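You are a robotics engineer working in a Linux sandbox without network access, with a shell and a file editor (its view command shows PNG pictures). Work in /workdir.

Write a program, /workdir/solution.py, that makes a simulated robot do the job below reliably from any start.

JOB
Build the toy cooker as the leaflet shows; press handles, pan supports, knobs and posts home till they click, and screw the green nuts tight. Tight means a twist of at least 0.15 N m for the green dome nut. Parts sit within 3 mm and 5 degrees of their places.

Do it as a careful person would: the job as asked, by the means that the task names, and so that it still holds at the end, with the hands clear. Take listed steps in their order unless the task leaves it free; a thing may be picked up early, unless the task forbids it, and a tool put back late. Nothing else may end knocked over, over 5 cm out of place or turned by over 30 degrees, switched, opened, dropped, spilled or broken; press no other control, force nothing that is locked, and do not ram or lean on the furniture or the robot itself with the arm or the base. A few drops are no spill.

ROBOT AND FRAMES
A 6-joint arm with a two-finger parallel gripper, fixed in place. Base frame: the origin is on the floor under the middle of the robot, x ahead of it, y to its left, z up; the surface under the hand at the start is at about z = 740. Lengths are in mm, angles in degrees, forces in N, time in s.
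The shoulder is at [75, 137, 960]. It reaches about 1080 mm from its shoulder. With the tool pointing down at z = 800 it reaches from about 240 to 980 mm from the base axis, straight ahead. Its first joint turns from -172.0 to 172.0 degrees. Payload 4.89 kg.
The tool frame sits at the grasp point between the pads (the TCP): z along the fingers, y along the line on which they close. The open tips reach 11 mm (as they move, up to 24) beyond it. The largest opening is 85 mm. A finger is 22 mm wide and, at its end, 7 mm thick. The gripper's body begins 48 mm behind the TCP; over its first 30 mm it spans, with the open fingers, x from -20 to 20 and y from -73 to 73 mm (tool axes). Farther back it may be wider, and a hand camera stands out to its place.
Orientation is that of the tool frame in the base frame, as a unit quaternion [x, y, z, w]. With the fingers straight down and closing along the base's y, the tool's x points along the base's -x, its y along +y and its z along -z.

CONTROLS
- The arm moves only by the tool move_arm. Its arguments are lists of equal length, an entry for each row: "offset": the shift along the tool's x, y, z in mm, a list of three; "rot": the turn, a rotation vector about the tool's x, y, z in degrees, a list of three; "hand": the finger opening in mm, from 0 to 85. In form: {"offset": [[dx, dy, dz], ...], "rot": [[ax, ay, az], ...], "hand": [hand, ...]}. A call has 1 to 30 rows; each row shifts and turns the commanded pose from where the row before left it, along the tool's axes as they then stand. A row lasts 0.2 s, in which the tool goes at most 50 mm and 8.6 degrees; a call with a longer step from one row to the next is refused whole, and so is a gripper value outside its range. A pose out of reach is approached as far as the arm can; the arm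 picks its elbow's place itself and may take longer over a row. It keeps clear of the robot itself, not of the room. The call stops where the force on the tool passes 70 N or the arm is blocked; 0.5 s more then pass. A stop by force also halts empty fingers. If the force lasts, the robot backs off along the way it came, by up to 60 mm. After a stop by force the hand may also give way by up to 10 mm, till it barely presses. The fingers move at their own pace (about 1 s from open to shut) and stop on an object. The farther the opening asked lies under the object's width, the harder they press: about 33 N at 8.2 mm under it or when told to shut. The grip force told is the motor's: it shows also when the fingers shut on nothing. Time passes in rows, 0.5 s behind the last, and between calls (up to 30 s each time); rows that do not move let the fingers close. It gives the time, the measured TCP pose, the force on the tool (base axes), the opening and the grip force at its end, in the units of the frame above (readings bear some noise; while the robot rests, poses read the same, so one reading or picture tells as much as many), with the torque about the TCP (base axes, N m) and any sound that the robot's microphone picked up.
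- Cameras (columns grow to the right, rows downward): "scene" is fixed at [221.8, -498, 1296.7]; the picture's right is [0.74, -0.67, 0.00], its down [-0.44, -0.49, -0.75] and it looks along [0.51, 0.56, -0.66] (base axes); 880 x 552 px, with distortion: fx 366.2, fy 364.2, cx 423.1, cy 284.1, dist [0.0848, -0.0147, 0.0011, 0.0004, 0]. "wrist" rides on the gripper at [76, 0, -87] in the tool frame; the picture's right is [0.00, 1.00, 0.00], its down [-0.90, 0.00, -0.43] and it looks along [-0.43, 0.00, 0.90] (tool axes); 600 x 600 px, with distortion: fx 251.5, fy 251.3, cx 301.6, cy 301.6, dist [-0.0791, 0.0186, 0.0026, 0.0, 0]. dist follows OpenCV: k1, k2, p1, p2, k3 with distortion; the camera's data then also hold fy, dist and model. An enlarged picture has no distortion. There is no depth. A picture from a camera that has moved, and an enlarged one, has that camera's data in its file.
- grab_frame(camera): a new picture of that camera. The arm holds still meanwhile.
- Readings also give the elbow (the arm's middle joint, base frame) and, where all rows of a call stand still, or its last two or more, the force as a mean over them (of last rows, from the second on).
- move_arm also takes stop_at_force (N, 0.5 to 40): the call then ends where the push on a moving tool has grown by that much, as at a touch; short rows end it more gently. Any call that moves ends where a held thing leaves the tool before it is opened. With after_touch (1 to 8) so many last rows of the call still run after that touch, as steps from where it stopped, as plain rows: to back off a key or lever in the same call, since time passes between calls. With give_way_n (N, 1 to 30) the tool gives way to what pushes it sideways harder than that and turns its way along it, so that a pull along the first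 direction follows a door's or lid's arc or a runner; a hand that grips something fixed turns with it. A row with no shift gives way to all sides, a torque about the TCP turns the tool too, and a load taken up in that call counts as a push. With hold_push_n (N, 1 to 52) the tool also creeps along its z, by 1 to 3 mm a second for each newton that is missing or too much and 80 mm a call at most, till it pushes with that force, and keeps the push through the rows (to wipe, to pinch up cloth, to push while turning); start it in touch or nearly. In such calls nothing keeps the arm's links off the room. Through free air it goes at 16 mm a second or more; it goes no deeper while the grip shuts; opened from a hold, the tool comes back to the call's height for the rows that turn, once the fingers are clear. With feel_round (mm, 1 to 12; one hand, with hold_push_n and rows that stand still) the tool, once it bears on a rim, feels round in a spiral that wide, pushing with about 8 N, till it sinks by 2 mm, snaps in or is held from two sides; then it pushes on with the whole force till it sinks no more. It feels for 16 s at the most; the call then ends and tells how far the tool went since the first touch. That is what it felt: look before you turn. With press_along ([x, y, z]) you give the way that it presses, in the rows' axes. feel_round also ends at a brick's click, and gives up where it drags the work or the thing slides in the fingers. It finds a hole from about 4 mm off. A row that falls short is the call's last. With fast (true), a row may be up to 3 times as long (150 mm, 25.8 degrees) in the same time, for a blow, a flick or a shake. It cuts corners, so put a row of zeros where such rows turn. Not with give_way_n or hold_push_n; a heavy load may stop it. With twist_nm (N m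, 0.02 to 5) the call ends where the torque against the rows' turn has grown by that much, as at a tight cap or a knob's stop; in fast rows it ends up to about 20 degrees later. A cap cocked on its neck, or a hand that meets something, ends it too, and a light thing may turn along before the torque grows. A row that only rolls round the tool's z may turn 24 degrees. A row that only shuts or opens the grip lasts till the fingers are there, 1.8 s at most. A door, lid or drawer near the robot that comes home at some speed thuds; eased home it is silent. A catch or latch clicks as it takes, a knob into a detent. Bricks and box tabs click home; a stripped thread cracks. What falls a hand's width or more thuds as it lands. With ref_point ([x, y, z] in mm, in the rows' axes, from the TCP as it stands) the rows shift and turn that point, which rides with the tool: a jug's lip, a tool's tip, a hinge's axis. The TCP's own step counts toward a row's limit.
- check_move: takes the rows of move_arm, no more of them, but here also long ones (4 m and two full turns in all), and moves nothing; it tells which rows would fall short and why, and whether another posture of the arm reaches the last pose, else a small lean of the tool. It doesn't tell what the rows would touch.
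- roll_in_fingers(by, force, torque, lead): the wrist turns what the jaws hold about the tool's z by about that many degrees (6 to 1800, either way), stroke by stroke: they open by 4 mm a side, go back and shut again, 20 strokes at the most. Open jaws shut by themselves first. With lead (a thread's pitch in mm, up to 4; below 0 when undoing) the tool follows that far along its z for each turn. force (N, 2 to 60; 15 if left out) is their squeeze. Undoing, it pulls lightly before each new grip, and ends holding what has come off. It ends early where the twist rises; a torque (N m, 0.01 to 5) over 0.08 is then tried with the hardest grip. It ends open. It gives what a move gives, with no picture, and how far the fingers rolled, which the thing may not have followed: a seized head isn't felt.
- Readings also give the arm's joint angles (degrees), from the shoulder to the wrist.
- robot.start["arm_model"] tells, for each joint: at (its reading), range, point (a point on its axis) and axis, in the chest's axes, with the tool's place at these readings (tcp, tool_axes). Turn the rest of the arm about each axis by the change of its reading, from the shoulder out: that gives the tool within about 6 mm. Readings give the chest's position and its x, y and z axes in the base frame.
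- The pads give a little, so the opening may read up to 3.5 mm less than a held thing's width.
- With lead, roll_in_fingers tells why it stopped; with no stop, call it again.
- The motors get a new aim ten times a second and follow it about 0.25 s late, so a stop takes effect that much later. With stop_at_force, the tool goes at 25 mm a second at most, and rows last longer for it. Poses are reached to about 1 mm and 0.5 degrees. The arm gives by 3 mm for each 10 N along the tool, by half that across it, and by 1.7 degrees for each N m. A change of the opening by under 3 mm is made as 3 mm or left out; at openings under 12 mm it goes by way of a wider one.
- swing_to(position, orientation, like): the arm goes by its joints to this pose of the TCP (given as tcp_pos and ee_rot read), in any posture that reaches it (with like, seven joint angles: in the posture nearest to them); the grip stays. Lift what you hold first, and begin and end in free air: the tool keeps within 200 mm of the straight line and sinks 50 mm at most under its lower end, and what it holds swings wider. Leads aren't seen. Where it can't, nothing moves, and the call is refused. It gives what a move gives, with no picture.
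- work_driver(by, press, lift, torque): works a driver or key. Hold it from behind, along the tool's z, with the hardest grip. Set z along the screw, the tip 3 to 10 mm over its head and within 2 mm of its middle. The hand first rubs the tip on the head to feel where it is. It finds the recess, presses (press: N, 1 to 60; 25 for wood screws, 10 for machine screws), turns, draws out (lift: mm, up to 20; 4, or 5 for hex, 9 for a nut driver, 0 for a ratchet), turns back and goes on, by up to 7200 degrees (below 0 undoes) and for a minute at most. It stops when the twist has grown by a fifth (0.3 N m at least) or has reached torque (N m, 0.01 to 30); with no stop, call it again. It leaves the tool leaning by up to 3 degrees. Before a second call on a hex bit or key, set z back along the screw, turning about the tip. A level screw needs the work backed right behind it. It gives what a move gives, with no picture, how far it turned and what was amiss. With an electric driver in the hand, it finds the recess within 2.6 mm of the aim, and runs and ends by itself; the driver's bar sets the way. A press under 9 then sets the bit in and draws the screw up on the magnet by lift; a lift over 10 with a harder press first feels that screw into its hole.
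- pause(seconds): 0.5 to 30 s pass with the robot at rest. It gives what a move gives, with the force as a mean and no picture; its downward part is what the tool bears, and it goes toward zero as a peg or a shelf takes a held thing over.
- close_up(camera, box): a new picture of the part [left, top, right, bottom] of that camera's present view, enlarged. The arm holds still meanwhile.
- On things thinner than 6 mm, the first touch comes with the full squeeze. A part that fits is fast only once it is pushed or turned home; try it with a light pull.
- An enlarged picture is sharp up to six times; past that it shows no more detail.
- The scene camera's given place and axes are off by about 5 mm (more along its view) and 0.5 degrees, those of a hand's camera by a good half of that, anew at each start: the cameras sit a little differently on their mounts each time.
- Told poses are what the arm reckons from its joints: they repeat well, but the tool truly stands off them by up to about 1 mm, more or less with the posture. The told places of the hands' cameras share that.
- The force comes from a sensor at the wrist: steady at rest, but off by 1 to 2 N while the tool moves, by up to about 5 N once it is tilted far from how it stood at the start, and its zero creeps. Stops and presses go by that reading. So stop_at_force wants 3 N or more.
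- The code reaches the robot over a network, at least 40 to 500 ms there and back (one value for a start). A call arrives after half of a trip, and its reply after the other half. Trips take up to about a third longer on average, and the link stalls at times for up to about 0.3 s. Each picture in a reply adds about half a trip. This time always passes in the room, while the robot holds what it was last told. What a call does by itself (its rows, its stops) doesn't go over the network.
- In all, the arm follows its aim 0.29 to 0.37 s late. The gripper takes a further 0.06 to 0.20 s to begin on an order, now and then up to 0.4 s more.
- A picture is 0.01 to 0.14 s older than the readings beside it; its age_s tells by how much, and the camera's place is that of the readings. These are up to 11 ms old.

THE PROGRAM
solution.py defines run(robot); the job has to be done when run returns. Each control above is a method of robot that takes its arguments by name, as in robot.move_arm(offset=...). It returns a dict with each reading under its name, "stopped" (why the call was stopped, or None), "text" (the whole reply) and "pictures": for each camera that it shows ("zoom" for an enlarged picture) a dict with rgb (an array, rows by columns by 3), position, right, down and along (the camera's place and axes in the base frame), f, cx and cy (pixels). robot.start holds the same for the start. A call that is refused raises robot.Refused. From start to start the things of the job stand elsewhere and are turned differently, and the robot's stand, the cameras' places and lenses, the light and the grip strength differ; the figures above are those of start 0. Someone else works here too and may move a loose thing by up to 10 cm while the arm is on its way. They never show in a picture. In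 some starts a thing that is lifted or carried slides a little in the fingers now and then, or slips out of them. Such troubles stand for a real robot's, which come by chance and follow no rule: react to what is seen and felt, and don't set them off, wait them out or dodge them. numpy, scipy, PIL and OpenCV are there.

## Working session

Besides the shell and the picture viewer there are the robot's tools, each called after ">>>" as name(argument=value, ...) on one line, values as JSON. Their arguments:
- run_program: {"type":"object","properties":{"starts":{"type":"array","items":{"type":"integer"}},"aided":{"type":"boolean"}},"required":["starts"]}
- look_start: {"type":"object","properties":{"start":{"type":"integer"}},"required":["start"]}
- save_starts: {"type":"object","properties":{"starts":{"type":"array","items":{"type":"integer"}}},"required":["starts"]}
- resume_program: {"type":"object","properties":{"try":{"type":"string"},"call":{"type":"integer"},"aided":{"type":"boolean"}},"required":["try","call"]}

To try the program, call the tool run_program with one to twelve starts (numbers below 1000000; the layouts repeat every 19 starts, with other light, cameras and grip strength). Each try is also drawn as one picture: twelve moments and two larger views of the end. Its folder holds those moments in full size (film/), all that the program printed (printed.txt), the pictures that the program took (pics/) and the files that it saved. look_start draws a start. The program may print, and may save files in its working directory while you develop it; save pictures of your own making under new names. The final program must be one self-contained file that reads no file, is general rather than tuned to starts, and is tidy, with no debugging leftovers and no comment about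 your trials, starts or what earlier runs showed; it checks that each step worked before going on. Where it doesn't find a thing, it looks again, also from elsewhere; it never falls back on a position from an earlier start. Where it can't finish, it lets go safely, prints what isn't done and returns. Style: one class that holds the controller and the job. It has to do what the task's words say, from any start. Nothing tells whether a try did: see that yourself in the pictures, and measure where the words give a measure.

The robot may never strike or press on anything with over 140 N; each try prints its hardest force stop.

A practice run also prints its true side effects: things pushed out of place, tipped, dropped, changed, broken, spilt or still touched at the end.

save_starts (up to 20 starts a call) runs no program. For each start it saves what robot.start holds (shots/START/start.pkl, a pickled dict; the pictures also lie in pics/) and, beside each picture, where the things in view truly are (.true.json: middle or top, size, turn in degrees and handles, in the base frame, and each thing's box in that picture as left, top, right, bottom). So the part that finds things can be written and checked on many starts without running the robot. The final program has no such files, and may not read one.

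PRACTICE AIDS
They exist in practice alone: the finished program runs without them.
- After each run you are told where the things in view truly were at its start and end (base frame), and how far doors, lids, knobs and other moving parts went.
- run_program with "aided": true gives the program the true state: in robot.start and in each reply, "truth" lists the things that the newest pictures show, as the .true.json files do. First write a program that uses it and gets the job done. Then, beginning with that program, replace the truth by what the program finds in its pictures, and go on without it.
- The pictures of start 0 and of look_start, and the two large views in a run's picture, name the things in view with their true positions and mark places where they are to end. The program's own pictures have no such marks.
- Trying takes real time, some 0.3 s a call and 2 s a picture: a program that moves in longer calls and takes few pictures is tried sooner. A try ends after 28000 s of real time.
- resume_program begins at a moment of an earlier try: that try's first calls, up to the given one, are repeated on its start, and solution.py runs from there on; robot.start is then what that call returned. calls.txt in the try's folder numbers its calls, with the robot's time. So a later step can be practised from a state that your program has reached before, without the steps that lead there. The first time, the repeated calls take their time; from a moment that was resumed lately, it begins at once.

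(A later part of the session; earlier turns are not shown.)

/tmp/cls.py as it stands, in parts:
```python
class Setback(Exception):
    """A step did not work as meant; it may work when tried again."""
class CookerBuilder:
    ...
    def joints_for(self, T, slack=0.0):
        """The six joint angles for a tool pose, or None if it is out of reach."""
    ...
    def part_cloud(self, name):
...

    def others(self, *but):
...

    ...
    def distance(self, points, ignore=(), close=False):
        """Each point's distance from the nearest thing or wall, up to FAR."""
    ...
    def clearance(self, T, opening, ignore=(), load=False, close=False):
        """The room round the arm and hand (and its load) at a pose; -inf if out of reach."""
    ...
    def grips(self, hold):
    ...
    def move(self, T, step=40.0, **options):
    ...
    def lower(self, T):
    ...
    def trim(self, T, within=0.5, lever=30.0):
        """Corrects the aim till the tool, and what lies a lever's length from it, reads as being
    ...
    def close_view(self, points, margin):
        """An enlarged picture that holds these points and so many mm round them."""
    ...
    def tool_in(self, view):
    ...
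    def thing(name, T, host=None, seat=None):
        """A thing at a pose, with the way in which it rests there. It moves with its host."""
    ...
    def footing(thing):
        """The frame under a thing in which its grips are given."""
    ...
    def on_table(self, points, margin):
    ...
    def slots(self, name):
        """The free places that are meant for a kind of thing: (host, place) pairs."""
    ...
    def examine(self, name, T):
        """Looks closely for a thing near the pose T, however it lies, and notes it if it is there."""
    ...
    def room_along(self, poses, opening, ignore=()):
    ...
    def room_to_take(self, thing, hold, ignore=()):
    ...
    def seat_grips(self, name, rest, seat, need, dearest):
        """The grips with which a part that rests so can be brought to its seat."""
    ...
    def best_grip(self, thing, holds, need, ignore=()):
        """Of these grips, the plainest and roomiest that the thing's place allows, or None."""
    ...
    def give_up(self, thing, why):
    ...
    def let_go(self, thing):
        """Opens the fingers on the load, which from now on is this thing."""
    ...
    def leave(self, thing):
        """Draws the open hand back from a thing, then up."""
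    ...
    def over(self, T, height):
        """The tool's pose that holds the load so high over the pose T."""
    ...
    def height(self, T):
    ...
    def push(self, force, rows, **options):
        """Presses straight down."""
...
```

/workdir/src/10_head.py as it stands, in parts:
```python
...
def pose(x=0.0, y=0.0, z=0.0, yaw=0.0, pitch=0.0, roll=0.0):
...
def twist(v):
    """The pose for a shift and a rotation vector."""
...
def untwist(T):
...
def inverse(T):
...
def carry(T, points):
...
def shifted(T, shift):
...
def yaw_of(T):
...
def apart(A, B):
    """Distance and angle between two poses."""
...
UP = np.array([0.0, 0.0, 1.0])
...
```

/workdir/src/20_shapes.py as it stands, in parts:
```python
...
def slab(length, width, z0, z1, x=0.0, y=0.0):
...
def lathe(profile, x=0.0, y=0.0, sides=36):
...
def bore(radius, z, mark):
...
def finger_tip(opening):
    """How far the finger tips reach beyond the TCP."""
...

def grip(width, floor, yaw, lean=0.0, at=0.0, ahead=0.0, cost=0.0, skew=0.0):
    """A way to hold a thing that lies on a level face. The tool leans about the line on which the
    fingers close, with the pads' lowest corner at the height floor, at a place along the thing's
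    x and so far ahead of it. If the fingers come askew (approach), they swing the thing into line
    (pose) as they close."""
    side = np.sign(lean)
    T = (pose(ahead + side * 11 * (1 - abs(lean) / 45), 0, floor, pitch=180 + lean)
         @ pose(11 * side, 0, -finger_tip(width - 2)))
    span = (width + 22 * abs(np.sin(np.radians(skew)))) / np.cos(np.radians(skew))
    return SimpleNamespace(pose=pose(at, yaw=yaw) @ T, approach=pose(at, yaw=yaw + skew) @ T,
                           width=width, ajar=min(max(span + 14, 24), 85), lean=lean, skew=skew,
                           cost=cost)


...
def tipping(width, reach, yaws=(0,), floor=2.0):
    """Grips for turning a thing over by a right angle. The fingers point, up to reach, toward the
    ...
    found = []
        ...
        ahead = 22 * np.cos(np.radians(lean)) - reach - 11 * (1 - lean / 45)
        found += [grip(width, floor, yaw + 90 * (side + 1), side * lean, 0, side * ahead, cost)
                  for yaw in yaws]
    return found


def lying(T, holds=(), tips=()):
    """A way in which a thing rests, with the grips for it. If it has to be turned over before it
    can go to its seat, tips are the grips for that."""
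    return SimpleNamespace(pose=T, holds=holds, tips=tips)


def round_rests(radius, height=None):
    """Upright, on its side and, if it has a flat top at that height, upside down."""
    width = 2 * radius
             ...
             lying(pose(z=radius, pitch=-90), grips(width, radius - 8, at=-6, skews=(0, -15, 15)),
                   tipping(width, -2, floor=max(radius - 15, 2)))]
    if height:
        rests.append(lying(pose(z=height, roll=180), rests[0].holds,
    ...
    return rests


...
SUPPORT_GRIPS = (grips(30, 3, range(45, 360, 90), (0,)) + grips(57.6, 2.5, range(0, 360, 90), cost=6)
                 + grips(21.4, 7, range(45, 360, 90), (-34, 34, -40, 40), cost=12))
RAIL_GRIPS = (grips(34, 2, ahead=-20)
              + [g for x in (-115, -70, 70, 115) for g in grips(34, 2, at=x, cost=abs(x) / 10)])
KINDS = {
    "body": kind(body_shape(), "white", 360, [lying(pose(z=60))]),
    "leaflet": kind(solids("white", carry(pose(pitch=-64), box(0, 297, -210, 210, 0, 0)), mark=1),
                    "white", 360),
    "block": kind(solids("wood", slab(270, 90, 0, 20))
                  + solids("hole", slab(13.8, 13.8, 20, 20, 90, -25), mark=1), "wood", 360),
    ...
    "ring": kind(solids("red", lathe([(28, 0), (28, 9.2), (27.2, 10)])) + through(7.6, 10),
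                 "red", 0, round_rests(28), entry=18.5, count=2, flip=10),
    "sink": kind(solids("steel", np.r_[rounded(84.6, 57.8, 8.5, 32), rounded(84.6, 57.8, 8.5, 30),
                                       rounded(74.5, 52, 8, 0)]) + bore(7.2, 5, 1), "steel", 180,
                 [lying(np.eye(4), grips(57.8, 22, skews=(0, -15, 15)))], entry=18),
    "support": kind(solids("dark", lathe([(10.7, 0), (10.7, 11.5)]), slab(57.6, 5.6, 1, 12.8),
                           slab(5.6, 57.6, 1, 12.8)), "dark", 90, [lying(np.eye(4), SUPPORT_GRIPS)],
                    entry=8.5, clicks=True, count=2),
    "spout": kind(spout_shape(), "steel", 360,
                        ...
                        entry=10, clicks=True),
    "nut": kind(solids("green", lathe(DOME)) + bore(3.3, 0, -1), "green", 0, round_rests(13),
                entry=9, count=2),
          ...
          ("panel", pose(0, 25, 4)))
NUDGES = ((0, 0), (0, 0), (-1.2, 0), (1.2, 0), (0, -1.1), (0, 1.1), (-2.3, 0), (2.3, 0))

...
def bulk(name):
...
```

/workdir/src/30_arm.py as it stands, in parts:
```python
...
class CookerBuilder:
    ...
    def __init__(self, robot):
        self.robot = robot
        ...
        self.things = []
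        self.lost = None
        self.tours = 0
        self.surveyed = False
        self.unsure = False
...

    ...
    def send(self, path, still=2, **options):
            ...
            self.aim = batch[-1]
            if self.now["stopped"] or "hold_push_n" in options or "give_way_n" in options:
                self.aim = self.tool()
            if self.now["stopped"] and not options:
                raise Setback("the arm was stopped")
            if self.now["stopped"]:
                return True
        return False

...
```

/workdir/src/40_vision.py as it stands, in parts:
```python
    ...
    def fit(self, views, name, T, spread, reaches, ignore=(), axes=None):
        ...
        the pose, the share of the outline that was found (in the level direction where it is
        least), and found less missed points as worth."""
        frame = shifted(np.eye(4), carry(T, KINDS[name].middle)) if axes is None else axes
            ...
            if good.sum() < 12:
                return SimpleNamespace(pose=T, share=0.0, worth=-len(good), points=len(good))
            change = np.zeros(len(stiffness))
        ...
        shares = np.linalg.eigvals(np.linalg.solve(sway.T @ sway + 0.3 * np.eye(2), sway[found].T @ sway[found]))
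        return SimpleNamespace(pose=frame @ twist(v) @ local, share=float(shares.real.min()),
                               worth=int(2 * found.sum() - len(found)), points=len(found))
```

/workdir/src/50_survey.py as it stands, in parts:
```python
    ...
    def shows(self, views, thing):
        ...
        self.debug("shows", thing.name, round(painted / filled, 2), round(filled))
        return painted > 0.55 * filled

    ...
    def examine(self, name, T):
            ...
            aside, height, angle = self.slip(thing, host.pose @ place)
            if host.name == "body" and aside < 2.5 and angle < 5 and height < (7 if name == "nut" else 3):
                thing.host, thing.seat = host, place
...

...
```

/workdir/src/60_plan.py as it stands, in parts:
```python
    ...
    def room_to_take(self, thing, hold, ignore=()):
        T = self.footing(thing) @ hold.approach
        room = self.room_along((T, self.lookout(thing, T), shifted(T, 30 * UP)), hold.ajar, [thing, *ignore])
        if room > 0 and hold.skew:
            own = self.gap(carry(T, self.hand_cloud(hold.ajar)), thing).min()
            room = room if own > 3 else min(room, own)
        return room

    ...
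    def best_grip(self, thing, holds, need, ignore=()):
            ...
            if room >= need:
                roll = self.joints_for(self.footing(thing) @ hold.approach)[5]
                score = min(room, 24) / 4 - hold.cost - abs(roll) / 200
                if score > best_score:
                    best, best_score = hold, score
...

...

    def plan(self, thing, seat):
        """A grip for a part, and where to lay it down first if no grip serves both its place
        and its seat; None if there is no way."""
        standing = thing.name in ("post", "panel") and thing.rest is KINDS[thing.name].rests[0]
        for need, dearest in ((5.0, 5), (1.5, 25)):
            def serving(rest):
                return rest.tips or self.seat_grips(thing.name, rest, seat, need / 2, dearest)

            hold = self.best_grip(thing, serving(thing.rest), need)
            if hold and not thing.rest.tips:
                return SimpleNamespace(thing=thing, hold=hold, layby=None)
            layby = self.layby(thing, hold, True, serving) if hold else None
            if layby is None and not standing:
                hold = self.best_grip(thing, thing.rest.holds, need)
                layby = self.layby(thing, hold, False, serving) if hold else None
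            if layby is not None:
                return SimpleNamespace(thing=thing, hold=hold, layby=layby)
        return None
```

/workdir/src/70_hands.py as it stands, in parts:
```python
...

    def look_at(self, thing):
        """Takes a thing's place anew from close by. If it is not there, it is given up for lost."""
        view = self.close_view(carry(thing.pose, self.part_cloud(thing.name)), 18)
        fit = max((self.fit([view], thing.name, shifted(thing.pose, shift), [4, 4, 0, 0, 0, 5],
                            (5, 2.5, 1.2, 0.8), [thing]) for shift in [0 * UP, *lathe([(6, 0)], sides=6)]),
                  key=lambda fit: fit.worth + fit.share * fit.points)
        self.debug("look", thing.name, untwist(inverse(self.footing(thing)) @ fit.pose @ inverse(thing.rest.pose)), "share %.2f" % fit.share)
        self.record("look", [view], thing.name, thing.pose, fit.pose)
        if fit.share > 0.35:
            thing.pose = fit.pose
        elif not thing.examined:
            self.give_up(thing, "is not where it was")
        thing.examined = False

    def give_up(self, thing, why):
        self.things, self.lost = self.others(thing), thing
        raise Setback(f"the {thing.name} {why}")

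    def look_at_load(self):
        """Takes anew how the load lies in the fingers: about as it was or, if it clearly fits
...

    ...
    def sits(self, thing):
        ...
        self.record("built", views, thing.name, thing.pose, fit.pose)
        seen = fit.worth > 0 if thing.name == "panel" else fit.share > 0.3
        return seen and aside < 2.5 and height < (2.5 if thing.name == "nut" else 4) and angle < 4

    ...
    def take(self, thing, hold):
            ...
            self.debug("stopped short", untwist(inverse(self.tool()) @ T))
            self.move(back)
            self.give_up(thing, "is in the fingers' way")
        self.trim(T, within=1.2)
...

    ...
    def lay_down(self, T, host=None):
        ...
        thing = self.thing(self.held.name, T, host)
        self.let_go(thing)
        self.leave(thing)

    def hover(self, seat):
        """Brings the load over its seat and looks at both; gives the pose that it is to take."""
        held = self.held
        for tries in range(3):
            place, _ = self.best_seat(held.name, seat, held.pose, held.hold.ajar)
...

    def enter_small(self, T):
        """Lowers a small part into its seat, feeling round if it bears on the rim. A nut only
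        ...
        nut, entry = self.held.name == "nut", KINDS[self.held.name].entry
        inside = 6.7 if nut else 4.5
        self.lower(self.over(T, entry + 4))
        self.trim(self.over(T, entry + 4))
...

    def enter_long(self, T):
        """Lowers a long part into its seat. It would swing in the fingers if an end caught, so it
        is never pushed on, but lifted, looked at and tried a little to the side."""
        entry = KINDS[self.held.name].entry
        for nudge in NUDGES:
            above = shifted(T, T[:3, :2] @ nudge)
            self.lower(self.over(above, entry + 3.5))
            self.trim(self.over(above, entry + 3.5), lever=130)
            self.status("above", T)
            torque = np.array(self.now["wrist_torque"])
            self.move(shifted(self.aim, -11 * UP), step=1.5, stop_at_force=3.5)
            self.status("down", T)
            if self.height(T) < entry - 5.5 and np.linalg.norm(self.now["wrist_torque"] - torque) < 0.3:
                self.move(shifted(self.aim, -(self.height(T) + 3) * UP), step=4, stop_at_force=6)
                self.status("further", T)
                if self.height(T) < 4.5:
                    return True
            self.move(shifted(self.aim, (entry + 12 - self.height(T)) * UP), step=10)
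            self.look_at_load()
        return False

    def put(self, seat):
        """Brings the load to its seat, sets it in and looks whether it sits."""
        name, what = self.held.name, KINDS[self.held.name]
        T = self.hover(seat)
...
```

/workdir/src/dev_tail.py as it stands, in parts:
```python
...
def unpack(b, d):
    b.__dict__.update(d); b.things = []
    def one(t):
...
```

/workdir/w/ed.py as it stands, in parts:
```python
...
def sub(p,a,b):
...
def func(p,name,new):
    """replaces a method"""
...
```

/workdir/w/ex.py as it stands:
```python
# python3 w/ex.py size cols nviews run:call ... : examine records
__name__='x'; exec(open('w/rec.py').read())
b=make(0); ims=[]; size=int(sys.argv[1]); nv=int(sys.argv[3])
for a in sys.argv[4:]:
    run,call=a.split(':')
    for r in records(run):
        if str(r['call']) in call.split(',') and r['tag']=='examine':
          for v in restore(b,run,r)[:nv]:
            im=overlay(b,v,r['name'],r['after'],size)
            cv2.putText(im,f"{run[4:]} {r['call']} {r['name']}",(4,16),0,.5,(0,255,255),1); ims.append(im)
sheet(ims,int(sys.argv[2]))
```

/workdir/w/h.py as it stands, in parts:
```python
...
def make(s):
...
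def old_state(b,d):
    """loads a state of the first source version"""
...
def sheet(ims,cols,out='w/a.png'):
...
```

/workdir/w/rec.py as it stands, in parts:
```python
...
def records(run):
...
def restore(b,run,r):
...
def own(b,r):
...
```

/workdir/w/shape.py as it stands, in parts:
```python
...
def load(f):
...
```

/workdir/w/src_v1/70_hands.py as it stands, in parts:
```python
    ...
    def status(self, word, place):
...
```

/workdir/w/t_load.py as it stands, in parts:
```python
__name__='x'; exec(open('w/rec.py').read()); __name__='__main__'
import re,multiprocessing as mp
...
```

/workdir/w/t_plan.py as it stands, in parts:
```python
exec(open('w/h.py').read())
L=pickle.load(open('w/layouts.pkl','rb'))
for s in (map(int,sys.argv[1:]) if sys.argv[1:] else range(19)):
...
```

```bash
cd /workdir; for r in runs/017_*; do echo "== $r"; python3 - $r <<'E'
import sys,re
L=open(sys.argv[1]+'/log.txt').read().split('\n')
blocks=[];
for l in L:
    if '=====' in l: blocks.append([])
    if blocks: blocks[-1].append(l)
for b in blocks:
    if any('NOT DONE' in l for l in b):
        name=b[0].split(' ',4)[-1]
        for l in b:
            if re.search('DROPPED|SETBACK|NOT DONE',l) or ('found '+name in l): print('  ',re.sub(' +',' ',l).replace('SETBACK ','')[:115])
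E
done
```

```text
== runs/017_start10
   [204 486] DROPPED blue handle [750.82 -67.65 861.96]
   [205 491] the blue handle slipped out of the fingers
   [238 577] found blue handle [ 809.29 -231.56 752.08] rest 1 tilt 5.4 z 0.3 share 0.68 None False
   [238 577] no way to take the blue handle to its seat
   [253 615] the blue handle is not in sight
   [276 677] the blue handle is not in sight
   [278 683] NOT DONE
   [440 1088] DROPPED support [ 718.77 -239.4 878.08]
   [441 1092] the support slipped out of the fingers
   [463 1137] found support [ 714.76 -285.76 753.33] rest 0 tilt 28.9 z 13.3 share 0.8 None False
   [475 1181] no way to take the support to its seat
   [490 1219] no way to take the support to its seat
   [504 1250] no way to take the support to its seat
   [506 1259] NOT DONE
   [741 1794] DROPPED rail [799.13 -76.95 938.08]
   [742 1798] the rail slipped out of the fingers
   [823 2016] the rail is not in sight
   [897 2225] the rail is not in sight
   [969 2410] the rail is not in sight
   [971 2417] NOT DONE
== runs/017_start3
   [168 382] the red handle did not come between the fingers as meant
   [209 489] found red handle [ 556.85 -247.56 740.06] rest 0 tilt 4.0 z 0.1 share 0.83 None False
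   [219 514] DROPPED red handle [ 650.98 -146.04 842.06]
   [220 519] the red handle slipped out of the fingers
   [252 607] found red handle [ 602.03 -202.13 752.06] rest 1 tilt 1.2 z 1.8 share 0.76 None False
   [257 621] the red handle is in the fingers' way
   [281 682] found red handle [ 585.82 -208.55 752.06] rest 1 tilt 1.8 z 0.8 share 0.69 None False
   [287 701] the red handle is in the fingers' way
   [289 705] NOT DONE
   [525 1248] no way to take the support to its seat
   [539 1276] no way to take the support to its seat
   [553 1304] no way to take the support to its seat
   [567 1332] no way to take the support to its seat
   [569 1339] NOT DONE
   [664 1542] DROPPED post [798.48 4.97 845.06]
   [665 1546] the post slipped out of the fingers
   [687 1591] found post [795.35 -76.09 808.89] rest 0 tilt 0.6 z 68.8 share 0.54 body False
   [702 1638] the post did not go into its seat
   [710 1665] the post did not go into its seat
   [719 1693] the post did not go into its seat
   [727 1709] NOT DONE
== runs/017_start5
   [33 77] DROPPED sink [714.63 54.92 854.6 ]
   [34 81] the sink slipped out of the fingers
   [56 128] found sink [802.91 239.71 775.21] rest 0 tilt 161.5 z 34.6 share 0.47 None False
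   [56 128] no way to take the sink to its seat
   [71 159] no way to take the sink to its seat
   [85 184] no way to take the sink to its seat
   [87 190] NOT DONE
   [198 423] DROPPED blue handle [624.57 129.58 830.6 ]
   [199 428] the blue handle slipped out of the fingers
   [237 513] the blue handle is not in sight
   [251 539] the blue handle is not in sight
   [265 566] the blue handle is not in sight
   [267 573] NOT DONE
   [382 814] DROPPED support [ 819.2 -258.31 866.64]
   [383 818] the support slipped out of the fingers
   [405 868] found support [ 860.11 -311.75 753.95] rest 0 tilt 179.6 z 13.4 share 0.7 None False
   [405 868] no way to take the support to its seat
   [427 921] found support [ 859.82 -311.78 754.22] rest 0 tilt 179.9 z 13.6 share 0.74 None False
   [427 921] no way to take the support to its seat
   [449 974] found support [ 859.64 -311.49 754.2 ] rest 0 tilt 179.8 z 13.6 share 0.71 None False
   [449 974] no way to take the support to its seat
   [451 980] NOT DONE
== runs/017_start6
   [33 82] DROPPED sink [565.48 139.15 842.25]
   [34 87] the sink slipped out of the fingers
   [56 134] found sink [572.82 140.62 776.53] rest 0 tilt 14.1 z 36.3 share 0.47 body False
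   [56 134] no way to take the sink to its seat
   [70 162] no way to take the sink to its seat
   [84 190] no way to take the sink to its seat
   [86 196] NOT DONE
   [107 238] DROPPED spout [797.1 14.42 794.32]
   [108 243] the spout slipped out of the fingers
   [130 296] found spout [824.42 14.7 751.05] rest 1 tilt 2.9 z 0.0 share 0.63 None False
   [167 399] the spout did not go into its seat
   [196 473] found spout [775.28 38.89 751.05] rest 1 tilt 1.0 z 0.8 share 0.74 None False
   [219 540] the spout did not go into its seat
   [230 571] the spout did not go into its seat
   [239 597] NOT DONE
   [458 1086] the arm was stopped on its way
   [472 1106] the knob did not go into its seat
   [514 1193] the knob did not go into its seat
   [528 1211] the knob did not go into its seat
   [536 1228] NOT DONE
== runs/017_start7
   [130 281] DROPPED red handle [ 611.71 -304.01 866.28]
   [131 285] the red handle slipped out of the fingers
   [153 333] found red handle [ 675.41 -381.45 752.28] rest 1 tilt 0.4 z 0.8 share 0.89 None False
   [153 333] no way to take the red handle to its seat
   [167 363] no way to take the red handle to its seat
   [181 390] no way to take the red handle to its seat
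   [183 396] NOT DONE
   [399 866] no way to take the support to its seat
   [413 892] no way to take the support to its seat
   [427 920] no way to take the support to its seat
   [441 947] no way to take the support to its seat
   [443 954] NOT DONE
   [870 1945] the nut is not in sight
   [884 1969] the nut is not in sight
   [898 1996] the nut is not in sight
   [912 2024] the nut is not in sight
   [914 2031] NOT DONE
== runs/017_start9
   [84 181] DROPPED spout [ 629.12 -219.04 903.34]
   [85 185] the spout slipped out of the fingers
   [115 253] the spout is not in sight
   [129 278] the spout is not in sight
   [143 305] the spout is not in sight
   [145 312] NOT DONE
   [465 976] DROPPED knob [761.39 38.32 854.67]
   [466 980] the knob slipped out of the fingers
   [488 1028] found knob [788.07 152.31 818.55] rest 2 tilt 3.6 z 59.3 share 0.85 body False
   [488 1028] no way to take the knob to its seat
   [502 1057] no way to take the knob to its seat
   [516 1086] no way to take the knob to its seat
   [518 1097] NOT DONE
   [563 1189] DROPPED post [ 806.6 -126.94 881.67]
   [564 1193] the post slipped out of the fingers
   [611 1292] the post is not in sight
   [658 1391] the post is not in sight
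   [705 1488] the post is not in sight
   [707 1491] NOT DONE
```

```bash
cd /workdir; cat > w/maps.py <<'E'
exec(open('w/h.py').read())
L=pickle.load(open('w/layouts.pkl','rb'))
COL=dict(white=(235,235,235),wood=(200,160,90),blue=(40,90,220),red=(220,40,40),yellow=(240,210,30),green=(20,220,20),dark=(30,30,30),steel=(150,150,170),stud=(150,150,170))
def px(p): return np.c_[(750-p[:,1])*.26,(1200-p[:,0])*.26]
def chart(b):
    im=np.full((220,390,3),90,np.uint8)
    cv2.fillConvexPoly(im,cv2.convexHull(px(carry(b.table.pose,slab(*2*b.table.half,0,0))).astype(np.int32)),(110,140,110))
    for t in b.things:
        for s in bulk(t.name): cv2.fillConvexPoly(im,cv2.convexHull(px(carry(t.pose,s.corners)).astype(np.int32)),COL[s.paint] if t.name not in('post','panel') else (120,60,10))
    return im
if __name__=='__main__':
    ims=[]
    for s in range(19):
        b=make(s); old_state(b,L[s]); im=chart(b); cv2.putText(im,str(s),(4,16),0,.5,(0,255,255),1); ims.append(im)
    sheet(ims,4)
E
python3 w/maps.py
```

```text
(no output)
```

View /workdir/w/a.png

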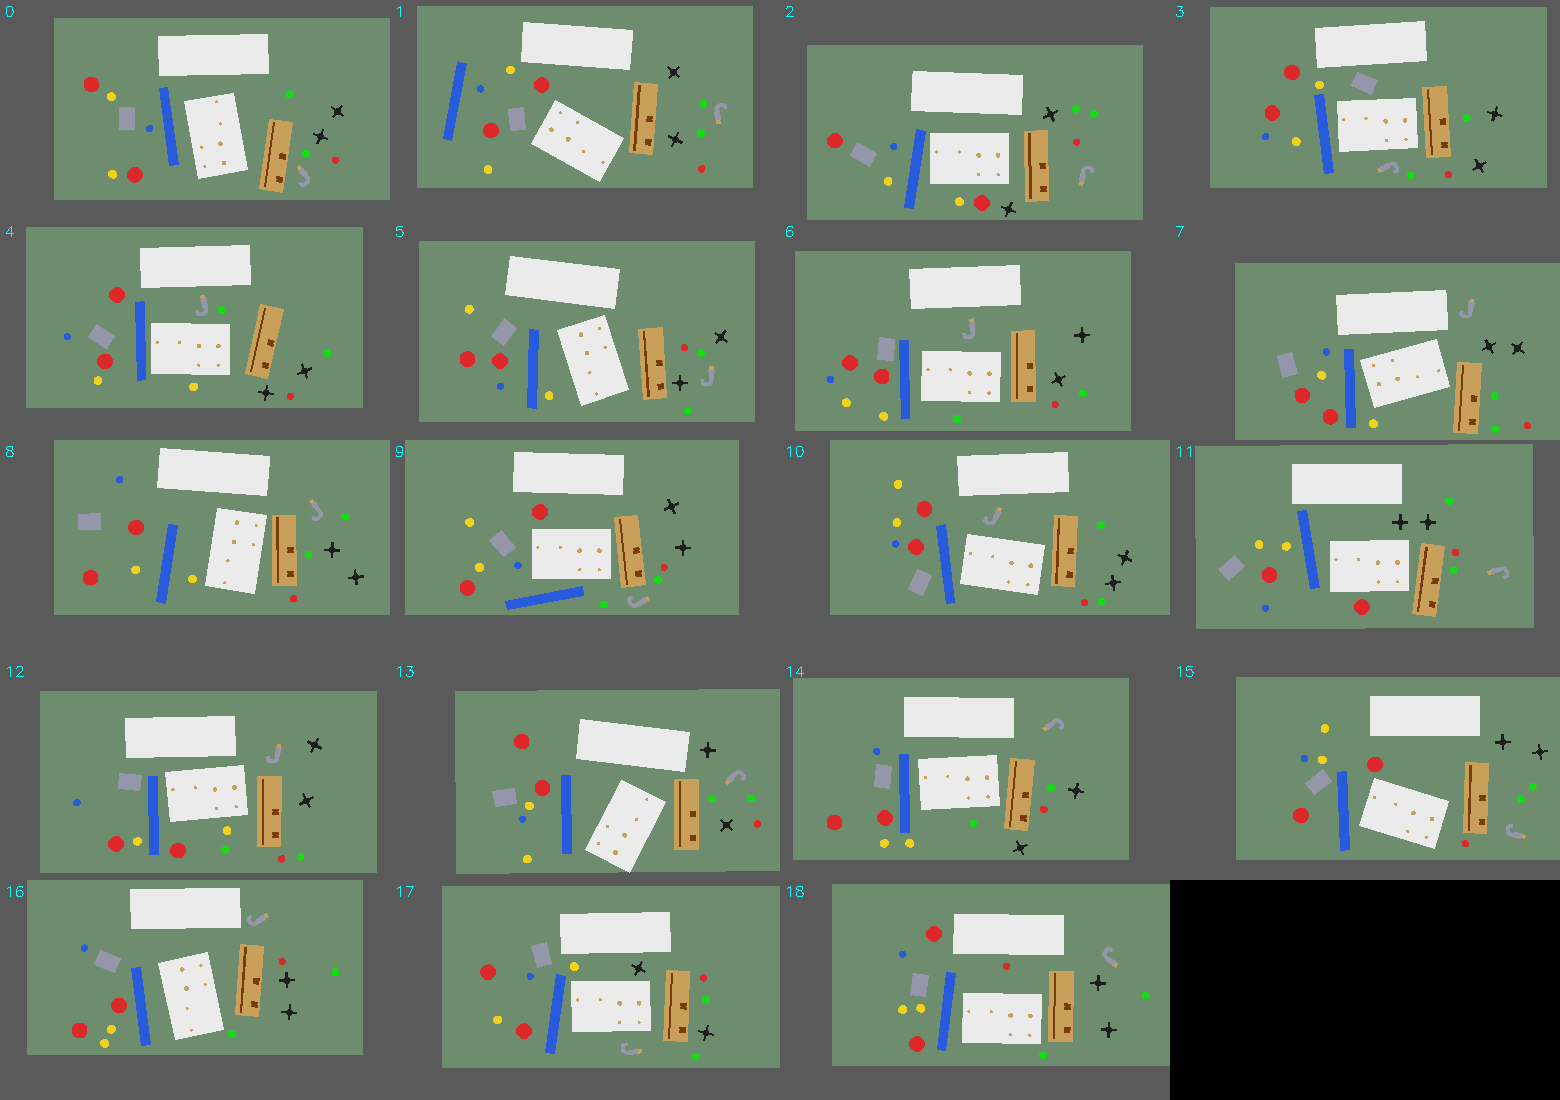

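```bash
cd /workdir; python3 - <<'E'
exec(open('/workdir/w/ed.py').read())
sub(40,'''        least), and found less missed points as worth."""''','''        least), found less missed points as worth, and both together as merit."""''')
sub(40,"share=0.0, worth=-len(good), points=len(good))","share=0.0, worth=-len(good), merit=-len(good), points=len(good))")
sub(40,'''        return SimpleNamespace(pose=frame @ twist(v) @ local, share=float(shares.real.min()),
                               worth=int(2 * found.sum() - len(found)), points=len(found))''','''        share, worth = float(shares.real.min()), int(2 * found.sum() - len(found))
        return SimpleNamespace(pose=frame @ twist(v) @ local, share=share, worth=worth,
                               merit=worth + share * len(found), points=len(found))''')
func(70,'look_at','''
    def look_at(self, thing):
        """Takes a thing's place anew from close by. If it is not there, it is given up for lost."""
        view = self.close_view(carry(thing.pose, self.part_cloud(thing.name)), 18)
        shifts = np.r_[[0 * UP], lathe([(6, 0)], sides=6), lathe([(12, 0)], sides=2)]
        fit = max((self.fit([view], thing.name, shifted(thing.pose, shift), [4, 4, 0, 0, 0, 5],
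                            (5, 2.5, 1.2, 0.8), [thing])
                   for shift in carry(pose(yaw=yaw_of(self.footing(thing))), shifts)),
                  key=lambda fit: fit.merit)
        self.debug("look", thing.name, untwist(inverse(self.footing(thing)) @ fit.pose @ inverse(thing.rest.pose)), "share %.2f" % fit.share, fit.worth, fit.points)
        self.record("look", [view], thing.name, thing.pose, fit.pose)
        if fit.share > 0.35 or fit.share > 0.25 and apart(fit.pose, thing.pose)[0] < 3:
            thing.pose = fit.pose
        elif not thing.examined:
            self.give_up(thing, "is not where it was")
        thing.examined = False
''')
func(70,'look_at_load','''
    def load_view(self):
        return self.close_view(carry(self.tool() @ self.held.pose, self.part_cloud(self.held.name)), 14)

    def fit_load(self, view, starts, spread, reaches=(5, 2.5, 1.2, 0.7)):
        """The best fit of the load, as a pose in the hand, from starts that are moved between
        the pads: level, down and swung."""
        held, tool = self.held, self.tool_in(view)
        lean = np.degrees(np.arctan2(-tool[2, 0], -tool[2, 2]))
        pads = tool @ pose(z=finger_tip(held.hold.width) - 6, pitch=lean)
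        fit = max((self.fit([view], held.name, pads @ pose(x, 0, z, pitch=swing) @ inverse(pads) @ tool @ held.pose,
                            spread, reaches, axes=pads) for x, z, swing in starts), key=lambda fit: fit.merit)
        self.debug("load", held.name, untwist(inverse(pads) @ fit.pose @ inverse(tool @ held.pose) @ pads).round(1), round(fit.share, 2), fit.worth, fit.points)
        self.record("load", [view], held.name, tool @ held.pose, fit.pose)
        fit.pose = inverse(tool) @ fit.pose
        return fit

    def look_at_load(self):
        """Takes anew how the load lies in the fingers: about as it was or, if it clearly fits
        better so, slid or swung between the pads."""
        held, view = self.held, self.load_view()
        sway = [3, 3, 3] if held.name == "spout" else [0.7, 1.5, 1.5]
        swing = 4.0 if KINDS[held.name].span > 45 else 0.7
        fit = self.fit_load(view, [(0, 0, 0)], [1.5, 1, 1.5, *sway], (3, 1.5, 0.7))
        slid = self.fit_load(view, [(0, z, 0) for z in (0, 5, 10, 15, -5, -10)]
                             + [(0, 3, 3 * swing), (0, 3, -3 * swing)],
                             [0 if held.name == "nut" else 3, 1, 4, sway[0], swing, sway[2]])
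        if slid.merit > fit.merit + 0.3 * fit.points:
            fit = slid
        if fit.share > 0.25:
            held.pose = fit.pose

    def look_across(self):
        """Fits the load where its depth in the fingers is known."""
        return self.fit_load(self.load_view(), [(x, 0, 0) for x in (0, -5, 5)], [3, 1, 0, 0.7, 0, 1.5])
''')
sub(70,'''        seen = fit.worth > 0 if thing.name == "panel" else fit.share > 0.3
''','''        seen = fit.worth > -0.25 * fit.points if thing.name == "panel" else fit.share > 0.3
''')
sub(70,'''    def enter_small(self, T):''','''    def gauge(self, T):
        """Sets the load down on the studs or posts, a little beside its way in. That presses it
        level and tells its depth in the fingers, which pictures leave open. Gives the fit of a
        picture that is taken afterwards."""
        held, entry = self.held, KINDS[self.held.name].entry
        beside = max((shifted(T, side * self.aim[:3, 1]) for side in (-7, 7)),
                     key=lambda S: self.clearance(self.over(S, entry), held.hold.ajar))
        self.move(self.over(beside, max(self.height(T), entry + 12)))
        if not self.move(self.over(beside, entry - 14), step=4, stop_at_force=5):
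            self.move(self.over(beside, entry + 24), step=10)
            raise Setback(f"the {held.name} met nothing beside its seat")
        self.push(6, 4)
        self.status("gauged", T)
        off = inverse(T) @ self.tool() @ held.pose
        held.pose = inverse(self.tool()) @ T @ pose(*off[:2, 3], entry, yaw_of(off))
        self.move(shifted(self.aim, 12 * UP), step=6)
        fit = self.look_across()
        if fit.share > 0.3:
            held.pose = fit.pose
        return fit

    def enter_small(self, T):''')
sub(70,'''        inside = 6.7 if nut else 4.5
''','''        inside = 7.0 if nut else 4.5
        if nut:
            self.gauge(T)
''')
func(70,'enter_long','''
    def enter_long(self, T):
        """Lowers a long part into its seat. It swings in the fingers if an end catches, so it is
        looked at when just inside, and else lifted and tried a little to the side."""
        entry = KINDS[self.held.name].entry
        for nudge in NUDGES:
            before = self.gauge(T)
            above = shifted(T, T[:3, :2] @ nudge)
            self.lower(self.over(above, entry + 3))
            self.trim(self.over(above, entry + 3), lever=130)
            self.status("above", T)
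            self.move(shifted(self.aim, -9 * UP), step=1.5, stop_at_force=4)
            self.status("down", T)
            after = self.look_across()
            level = after.share >= 0.5 * before.share and apart(after.pose, before.pose)[0] < 2.5
            if self.height(T) < entry - 4 and (level or before.share < 0.3):
                self.move(shifted(self.aim, -(self.height(T) + 3) * UP), step=4, stop_at_force=6)
                self.status("further", T)
                if self.height(T) < 3:
                    return True
            self.move(shifted(self.aim, (entry + 24 - self.height(T)) * UP), step=10)
            self.look_at_load()
        return False
''')
sub(20,"NUDGES = ((0, 0), (0, 0), (-1.2, 0), (1.2, 0), (0, -1.1), (0, 1.1), (-2.3, 0), (2.3, 0))","NUDGES = ((0, 0), (-1.2, 0), (1.2, 0), (0, -1.1), (0, 1.1), (-2.3, 0), (2.3, 0))")
sub(50,"return painted > 0.55 * filled","return painted > 0.42 * filled")
sub(50,'''aside < 2.5 and angle < 5 and height < (7 if name == "nut" else 3):''','''aside < 2 + what.span / 50 and angle < 5 and height < (7 if name == "nut" else 3):''')
# no repeat of a grip that was blocked
sub(30,'''        self.lost = None
''','''        self.lost = None
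        self.blocked = []
''')
sub(30,'''            if self.now["stopped"] or "hold_push_n" in options or "give_way_n" in options:
                self.aim = self.tool()
            if self.now["stopped"] and not options:
                raise Setback("the arm was stopped")
            if self.now["stopped"]:
                return True
''','''            if self.now["stopped"] or "hold_push_n" in options:
                self.aim = self.tool()
            if self.now["stopped"] and not options:
                raise Setback("the arm was stopped")
            if self.now["stopped"] or options and "leant on" in self.now["text"]:
                return True
''')
sub(70,'''            self.move(back)
            self.give_up(thing, "is in the fingers' way")''','''            self.blocked.append(T)
            self.move(back)
            self.give_up(thing, "is in the fingers' way")''')
sub(60,'''                roll = self.joints_for(self.footing(thing) @ hold.approach)[5]
                score = min(room, 24) / 4 - hold.cost - abs(roll) / 200
''','''                T = self.footing(thing) @ hold.approach
                tried = sum(np.linalg.norm((T - S)[:3, 3]) + 60 * np.linalg.norm((T - S)[:3, 2])
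                            + 60 * np.linalg.norm(np.cross(T[:3, 1], S[:3, 1])) < 20 for S in self.blocked)
                score = min(room, 24) / 4 - hold.cost - abs(self.joints_for(T)[5]) / 200 - 15 * tried
''')
E
sed -i 's/b.__dict__.update(d); b.things = \[\]/b.blocked = []; b.__dict__.update(d); b.things = []/' src/dev_tail.py
cat > w/t_look.py <<'E'
__name__='x'; exec(open('w/rec.py').read())
b=make(0)
for a in sys.argv[1:]:
    run,call=a.split(':')
    for r in records(run):
        if str(r['call']) in call.split(',') and r['tag']=='look':
            v,=restore(b,run,r); b.close_view=lambda *a: v; t=own(b,r)[0]
            try: b.look_at(t)
            except Setback as e: print(e)
E
python3 w/t_look.py 018_start26:374,400 018_start30:51 018_start22:51
```

```text
look panel [-0.99  2.5   0.    0.    0.   -0.08] share 0.96 223 231
look panel [ 0.23  0.78 -0.   -0.   -0.   -0.04] share 0.96 219 227
look spout [-2.29 -0.14 -0.   -0.   -0.   -0.63] share 0.44 57 271
look spout [-2.93 -0.06 -0.   -0.   -0.   -0.54] share 0.48 56 248
```

```bash
cd /workdir; python3 w/ex.py 320 5 1 017_start10:238,463 017_start3:252,687 017_start7:153 017_start9:488 017_start5:56,405 017_start6:56 ; cp w/a.png w/b.png; grep -h "found support" runs/017_start3/log.txt runs/017_start7/log.txt | cut -c1-130; for r in 3 7; do grep -E "=====|NOT DONE" runs/017_start$r/log.txt | tr '\n' ' '; echo; done
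```

```text
[65 166] found support [ 764.75 -497.8   740.06] rest 0 tilt 0.3 z -0.5 share 0.74 None False
[190 430] found support [ 764.99 -497.88  740.06] rest 0 tilt 0.8 z -0.5 share 0.74 None False
[242 568] found support [ 764.84 -497.79  740.06] rest 0 tilt 0.2 z -0.5 share 0.74 None False
[344 838] found support [ 764.96 -497.74  740.06] rest 0 tilt 0.5 z -0.5 share 0.71 None False
[459 1105] found support [ 764.85 -497.81  740.06] rest 0 tilt 0.3 z -0.5 share 0.74 None False
[508 1212] found support [ 791.04 -295.54  760.4 ] rest 0 tilt 1.8 z 20.3 share 0.71 block False
[379 826] found support [ 723.25 -327.09  753.97] rest 0 tilt 179.5 z 13.7 share 0.86 None False
[0 0] ===== 0 sink [88 210] ===== 1 spout [160 362] ===== 2 red handle [289 705] NOT DONE [289 705] ===== 3 blue handle [369 896] ===== 4 ring [419 1003] ===== 5 ring [476 1145] ===== 6 support [525 1248] ===== 7 support [569 1339] NOT DONE [569 1339] ===== 8 knob [599 1401] ===== 9 knob [655 1523] ===== 10 post [727 1709] NOT DONE 
[0 0] ===== 0 sink [86 190] ===== 1 spout [121 261] ===== 2 red handle [183 396] NOT DONE [183 396] ===== 3 blue handle [275 607] ===== 4 ring [325 718] ===== 5 ring [347 758] ===== 6 support [399 866] ===== 7 support [443 954] NOT DONE [443 954] ===== 8 knob [474 1014] ===== 9 knob [530 1127] ===== 10 post [548 1161] ===== 11 post [676 1420] ===== 12 panel [754 1553] ===== 13 rail [810 1671] ===== 14 nut [870 1945] ===== 15 nut [914 2031] NOT DONE 
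```

View /workdir/w/b.png

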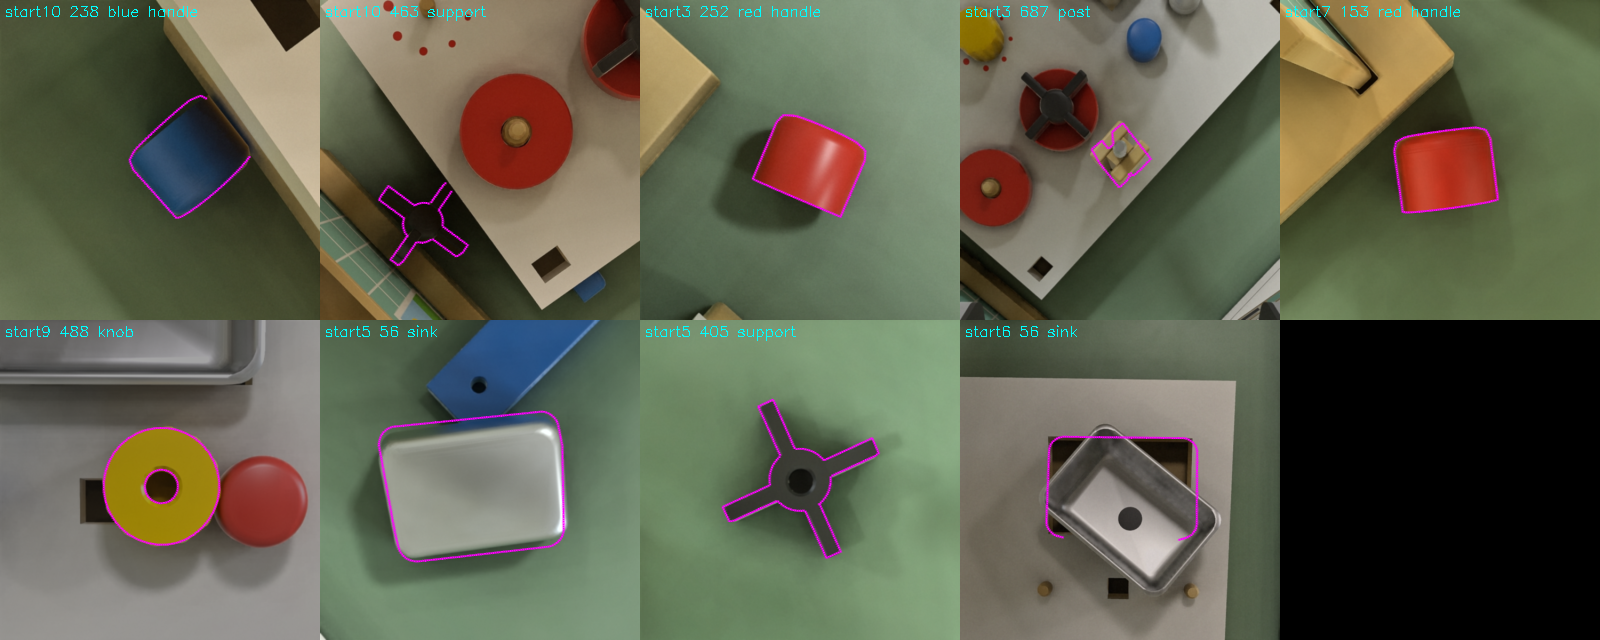

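```bash
cd /workdir; python3 - <<'E'
exec(open('/workdir/w/ed.py').read())
sub(20,'''def grip(width, floor, yaw, lean=0.0, at=0.0, ahead=0.0, cost=0.0, skew=0.0):''','''def grip(width, floor, yaw, lean=0.0, at=0.0, ahead=0.0, cost=0.0, skew=0.0, turn=0.0):''')
sub(20,'''    (pose) as they close."""''','''    (pose) as they close. turn is how far the thing is turned over before it is laid down."""''')
sub(20,'''skew=skew,
                           cost=cost)''','''skew=skew,
                           turn=turn * side, cost=cost)''')
sub(20,"side * lean, 0, side * ahead, cost)\n","side * lean, 0, side * ahead, cost, turn=90)\n")
sub(20,'''def lying(T, holds=(), tips=()):
    """A way in which a thing rests, with the grips for it. If it has to be turned over before it
    can go to its seat, tips are the grips for that."""
    return SimpleNamespace(pose=T, holds=holds, tips=tips)
''','''def toppling(width, floor, yaws, turn):
    """Grips for turning a thing so far past its edge that it sinks onto its other face."""
    return [grip(width, floor, yaw, side * (turn / 2 + more), cost=abs(more), turn=turn)
            for more in (0, -5, 5) for side in (1, -1) for yaw in yaws]


def cramped(holds):
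    """The same grips for tight places: less open, off the thing's middle and higher up."""
    found = []
    for hold, ahead, up in itertools.product(holds, (0, -6, 6), (0, 6)):
        level = np.cross(hold.pose[:3, 1], UP)
        T = shifted(hold.pose, ahead * level + up * UP)
        if not hold.skew:
            found.append(SimpleNamespace(**dict(vars(hold), pose=T, approach=T, ajar=hold.width + 8,
                                                cost=hold.cost / 3 + abs(ahead) / 2 + up / 2)))
    return found


def lying(T, holds=(), tips=(), spares=()):
    """A way in which a thing rests, with the grips for it. If it has to be turned over before it
    can go to its seat, tips are the grips for that. Spares only serve to get it into the open."""
    return SimpleNamespace(pose=T, holds=holds, tips=tips, spares=spares)
''')
sub(20,'''def round_rests(radius, height=None):
    """Upright, on its side and, if it has a flat top at that height, upside down."""''','''def round_rests(radius, height, flat=True):
    """Upright, on its side and, if it has a flat top, upside down."""''')
sub(20,'''                   tipping(width, -2, floor=max(radius - 15, 2)))]
    if height:''','''                   tipping(width, -2, floor=max(radius - 15, 2)),
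                   grips(height, radius - 9, (90, 270), at=-height / 2))]
    if flat:''')
sub(20,"round_rests(28),","round_rests(28, 10, False),")
sub(20,"round_rests(13),","round_rests(13, 25.5, False),")
sub(20,'''                 [lying(np.eye(4), grips(57.8, 22, skews=(0, -15, 15)))], entry=18),''','''                 [lying(np.eye(4), grips(57.8, 22, skews=(0, -15, 15))),
                  lying(pose(z=32, roll=180), grips(57.8, 2), toppling(57.8, 2, (0, 180), 122))], entry=18),''')
sub(20,'''                           slab(5.6, 57.6, 1, 12.8)), "dark", 90, [lying(np.eye(4), SUPPORT_GRIPS)],
''','''                           slab(5.6, 57.6, 1, 12.8)) + bore(4.3, 0, -1), "dark", 90,
                    [lying(np.eye(4), SUPPORT_GRIPS, spares=ARM_GRIPS),
                     lying(pose(z=13.4, roll=180), SUPPORT_GRIPS,
                           toppling(57.6, 2, range(0, 360, 90), 116), ARM_GRIPS)],
''')
sub(20,'''RAIL_GRIPS =''','''ARM_GRIPS = [g for yaw in range(0, 360, 90) for ahead in (-27, 27)
             for g in grips(5.6, 3, (yaw,), ahead=ahead, cost=10)]
RAIL_GRIPS =''')
func(60,'layby','''
    def layby(self, thing, hold, serving):
        """A pose on the free table into which a grip can lay a thing, and in which it can be taken
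        in one of the grips that serving gives for its new rest."""
        name, load = thing.name, inverse(hold.pose) @ thing.rest.pose
        turned = hold.pose @ pose(pitch=-hold.turn) @ load
        corners = carry(turned, KINDS[name].corners)
        stance = shifted(turned, -np.r_[corners[:, :2].mean(0), corners[:, 2].min()])
        holds = serving(self.thing(name, stance).rest)
        x, y = np.meshgrid(np.arange(350, 900, 25.0), np.arange(-700, 700, 25.0))
        spots = np.c_[x.ravel(), y.ravel(), np.full(x.size, self.table_z + 5)]
        reach = np.linalg.norm((spots - self.shoulder)[:, :2], axis=1)
        spots = spots[self.on_table(spots, 70) & (reach > 420) & (reach < 830)]
        worth = self.distance(spots, [thing]).clip(max=70) - np.linalg.norm(spots - thing.pose[:3, 3], axis=1) / 30
        yaws = yaw_of(self.footing(thing)) + hold.skew + np.array(sorted(range(-180, 180, 20), key=abs))
        topples = abs(hold.turn) > 90
        for _ in range(16 if holds else 0):
            spot = spots[worth.argmax()]
            worth[np.linalg.norm(spots - spot, axis=1) < 70] = -np.inf
            for yaw in yaws:
                T = pose(*spot[:2], self.table_z, yaw) @ stance
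                cloud, tool = carry(T, self.part_cloud(name)), T @ inverse(load)
                if (self.on_table(cloud, 30 + 50 * topples).all()
                        and self.distance(cloud, [thing]).min() > 20 + 25 * topples
                        and self.room_along((tool, tool @ pose(z=-60), shifted(tool, 30 * UP)),
                                            hold.ajar, [thing]) > 10
                        and (topples or self.best_grip(self.thing(name, T), holds, 12, [thing]))):
                    return T
        return None
''')
func(60,'plan','''
    def plan(self, thing, seat):
        """A grip for a part, and where to lay it down first if no grip serves both its place
        and its seat; None if there is no way."""
        name, rest = thing.name, thing.rest
        standing = name in ("post", "panel") and rest is KINDS[name].rests[0]
        for need, dearest, tight in ((5.0, 5, False), (3.0, 25, False), (3.0, 25, True)):
            def serving(rest):
                return rest.tips or self.seat_grips(name, rest, seat, need / 2, dearest)

            ways = [cramped([*rest.holds, *rest.spares])] if tight else [serving(rest), rest.holds]
            for holds in ways[:not tight] if standing else ways:
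                hold = self.best_grip(thing, holds, need)
                if hold and holds is ways[0] and not (tight or rest.tips):
                    return SimpleNamespace(thing=thing, hold=hold, layby=None)
                layby = self.layby(thing, hold, serving) if hold else None
                if layby is not None:
                    return SimpleNamespace(thing=thing, hold=hold, layby=layby)
        return None
''')
sub(70,'''        self.let_go(thing)
        self.leave(thing)

    def hover''','''        self.let_go(thing)
        self.leave(thing)
        if self.footing(thing)[2, 2] < 0.9:
            self.things = self.others(thing)
            self.examine(thing.name, T)

    def hover''')
E
cat > w/t_rescue.py <<'E'
__name__='x'; exec(open('w/rec.py').read())
b=make(0)
CASES=sys.argv[1:] or '017_start10:238 017_start10:463 017_start3:252 017_start3:281 017_start3:508 017_start7:153 017_start7:379 017_start9:488 017_start5:56 017_start5:405'.split()
for a in CASES:
    run,call=a.split(':')
    r=[r for r in records(run) if str(r['call'])==call and r['tag']=='examine'][-1]
    unpack(b,r['state']); t=b.thing(r['name'],r['after']); b.things.append(t); name=t.name
    base=b.footing(t)
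    if base[2,2]>.99 and abs(base[2,3]-b.table_z)<3: t.pose=pose(*base[:2,3],b.table_z,yaw_of(base))@t.rest.pose
    seat=b.slots(name)[0][1]; out=[]; t0=time.time()
    for k in range(6):
        p=b.plan(t,seat)
        if p is None:
            out.append(f'NONE({max(b.room_to_take(t,h) for h in cramped([*t.rest.holds,*t.rest.spares])):.1f})'); break
        h=p.hold; out.append(f'[w{h.width} l{h.lean} t{h.turn} c{h.cost:.0f} r{b.room_to_take(t,h):.0f}]'); b.things=b.others(t)
        if p.layby is None: out.append('seat'); break
        t=b.thing(name,p.layby); b.things.append(t)
        if abs(h.turn)>90: t.pose=pose(*t.pose[:2,3],b.table_z)@t.rest.pose
    print(a,name,*out,round(time.time()-t0),'s',flush=True)
E
python3 w/t_rescue.py
```

```text
017_start10:238 blue handle NONE(2.6) 2 s
017_start10:463 support [w5.6 l12 t0.0 c11 r5] [w30 l0 t0.0 c0 r32] seat 4 s
017_start3:252 red handle [w24 l12 t0.0 c2 r4] [w24 l45 t90 c0 r22] [w24 l0 t0.0 c0 r43] seat 2 s
017_start3:281 red handle [w24 l-12 t-0.0 c6 r3] [w24 l45 t90 c0 r20] [w24 l0 t0.0 c0 r43] seat 1 s
017_start3:508 support [w5.6 l28 t0.0 c8 r24] [w30 l0 t0.0 c0 r51] seat 2 s
017_start7:153 red handle [w24 l34 t0.0 c12 r6] [w24 l45 t90 c0 r15] [w24 l0 t0.0 c0 r30] seat 2 s
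017_start7:379 support [w57.6 l0 t0.0 c6 r13] [w30 l0 t0.0 c0 r34] [w30 l0 t0.0 c0 r34] [w30 l0 t0.0 c0 r34] [w30 l0 t0.0 c0 r34] [w30 l0 t0.0 c0 r34] 2 s
017_start9:488 knob [w29.6 l28 t0.0 c8 r4] [w29.6 l45 t90 c0 r35] [w29.6 l-36 t-90 c2 r38] [w29.6 l0 t0.0 c0 r58] seat 7 s
017_start5:56 sink [w57.8 l12 t0.0 c5 r23] [w57.8 l0 t0.0 c0 r26] [w57.8 l0 t0.0 c0 r26] [w57.8 l0 t0.0 c0 r26] [w57.8 l0 t0.0 c0 r26] [w57.8 l0 t0.0 c0 r26] 1 s
017_start5:405 support [w30 l0 t0.0 c0 r30] [w30 l0 t0.0 c0 r50] [w30 l0 t0.0 c0 r50] [w30 l0 t0.0 c0 r50] [w30 l0 t0.0 c0 r50] [w30 l0 t0.0 c0 r50] 2 s
```

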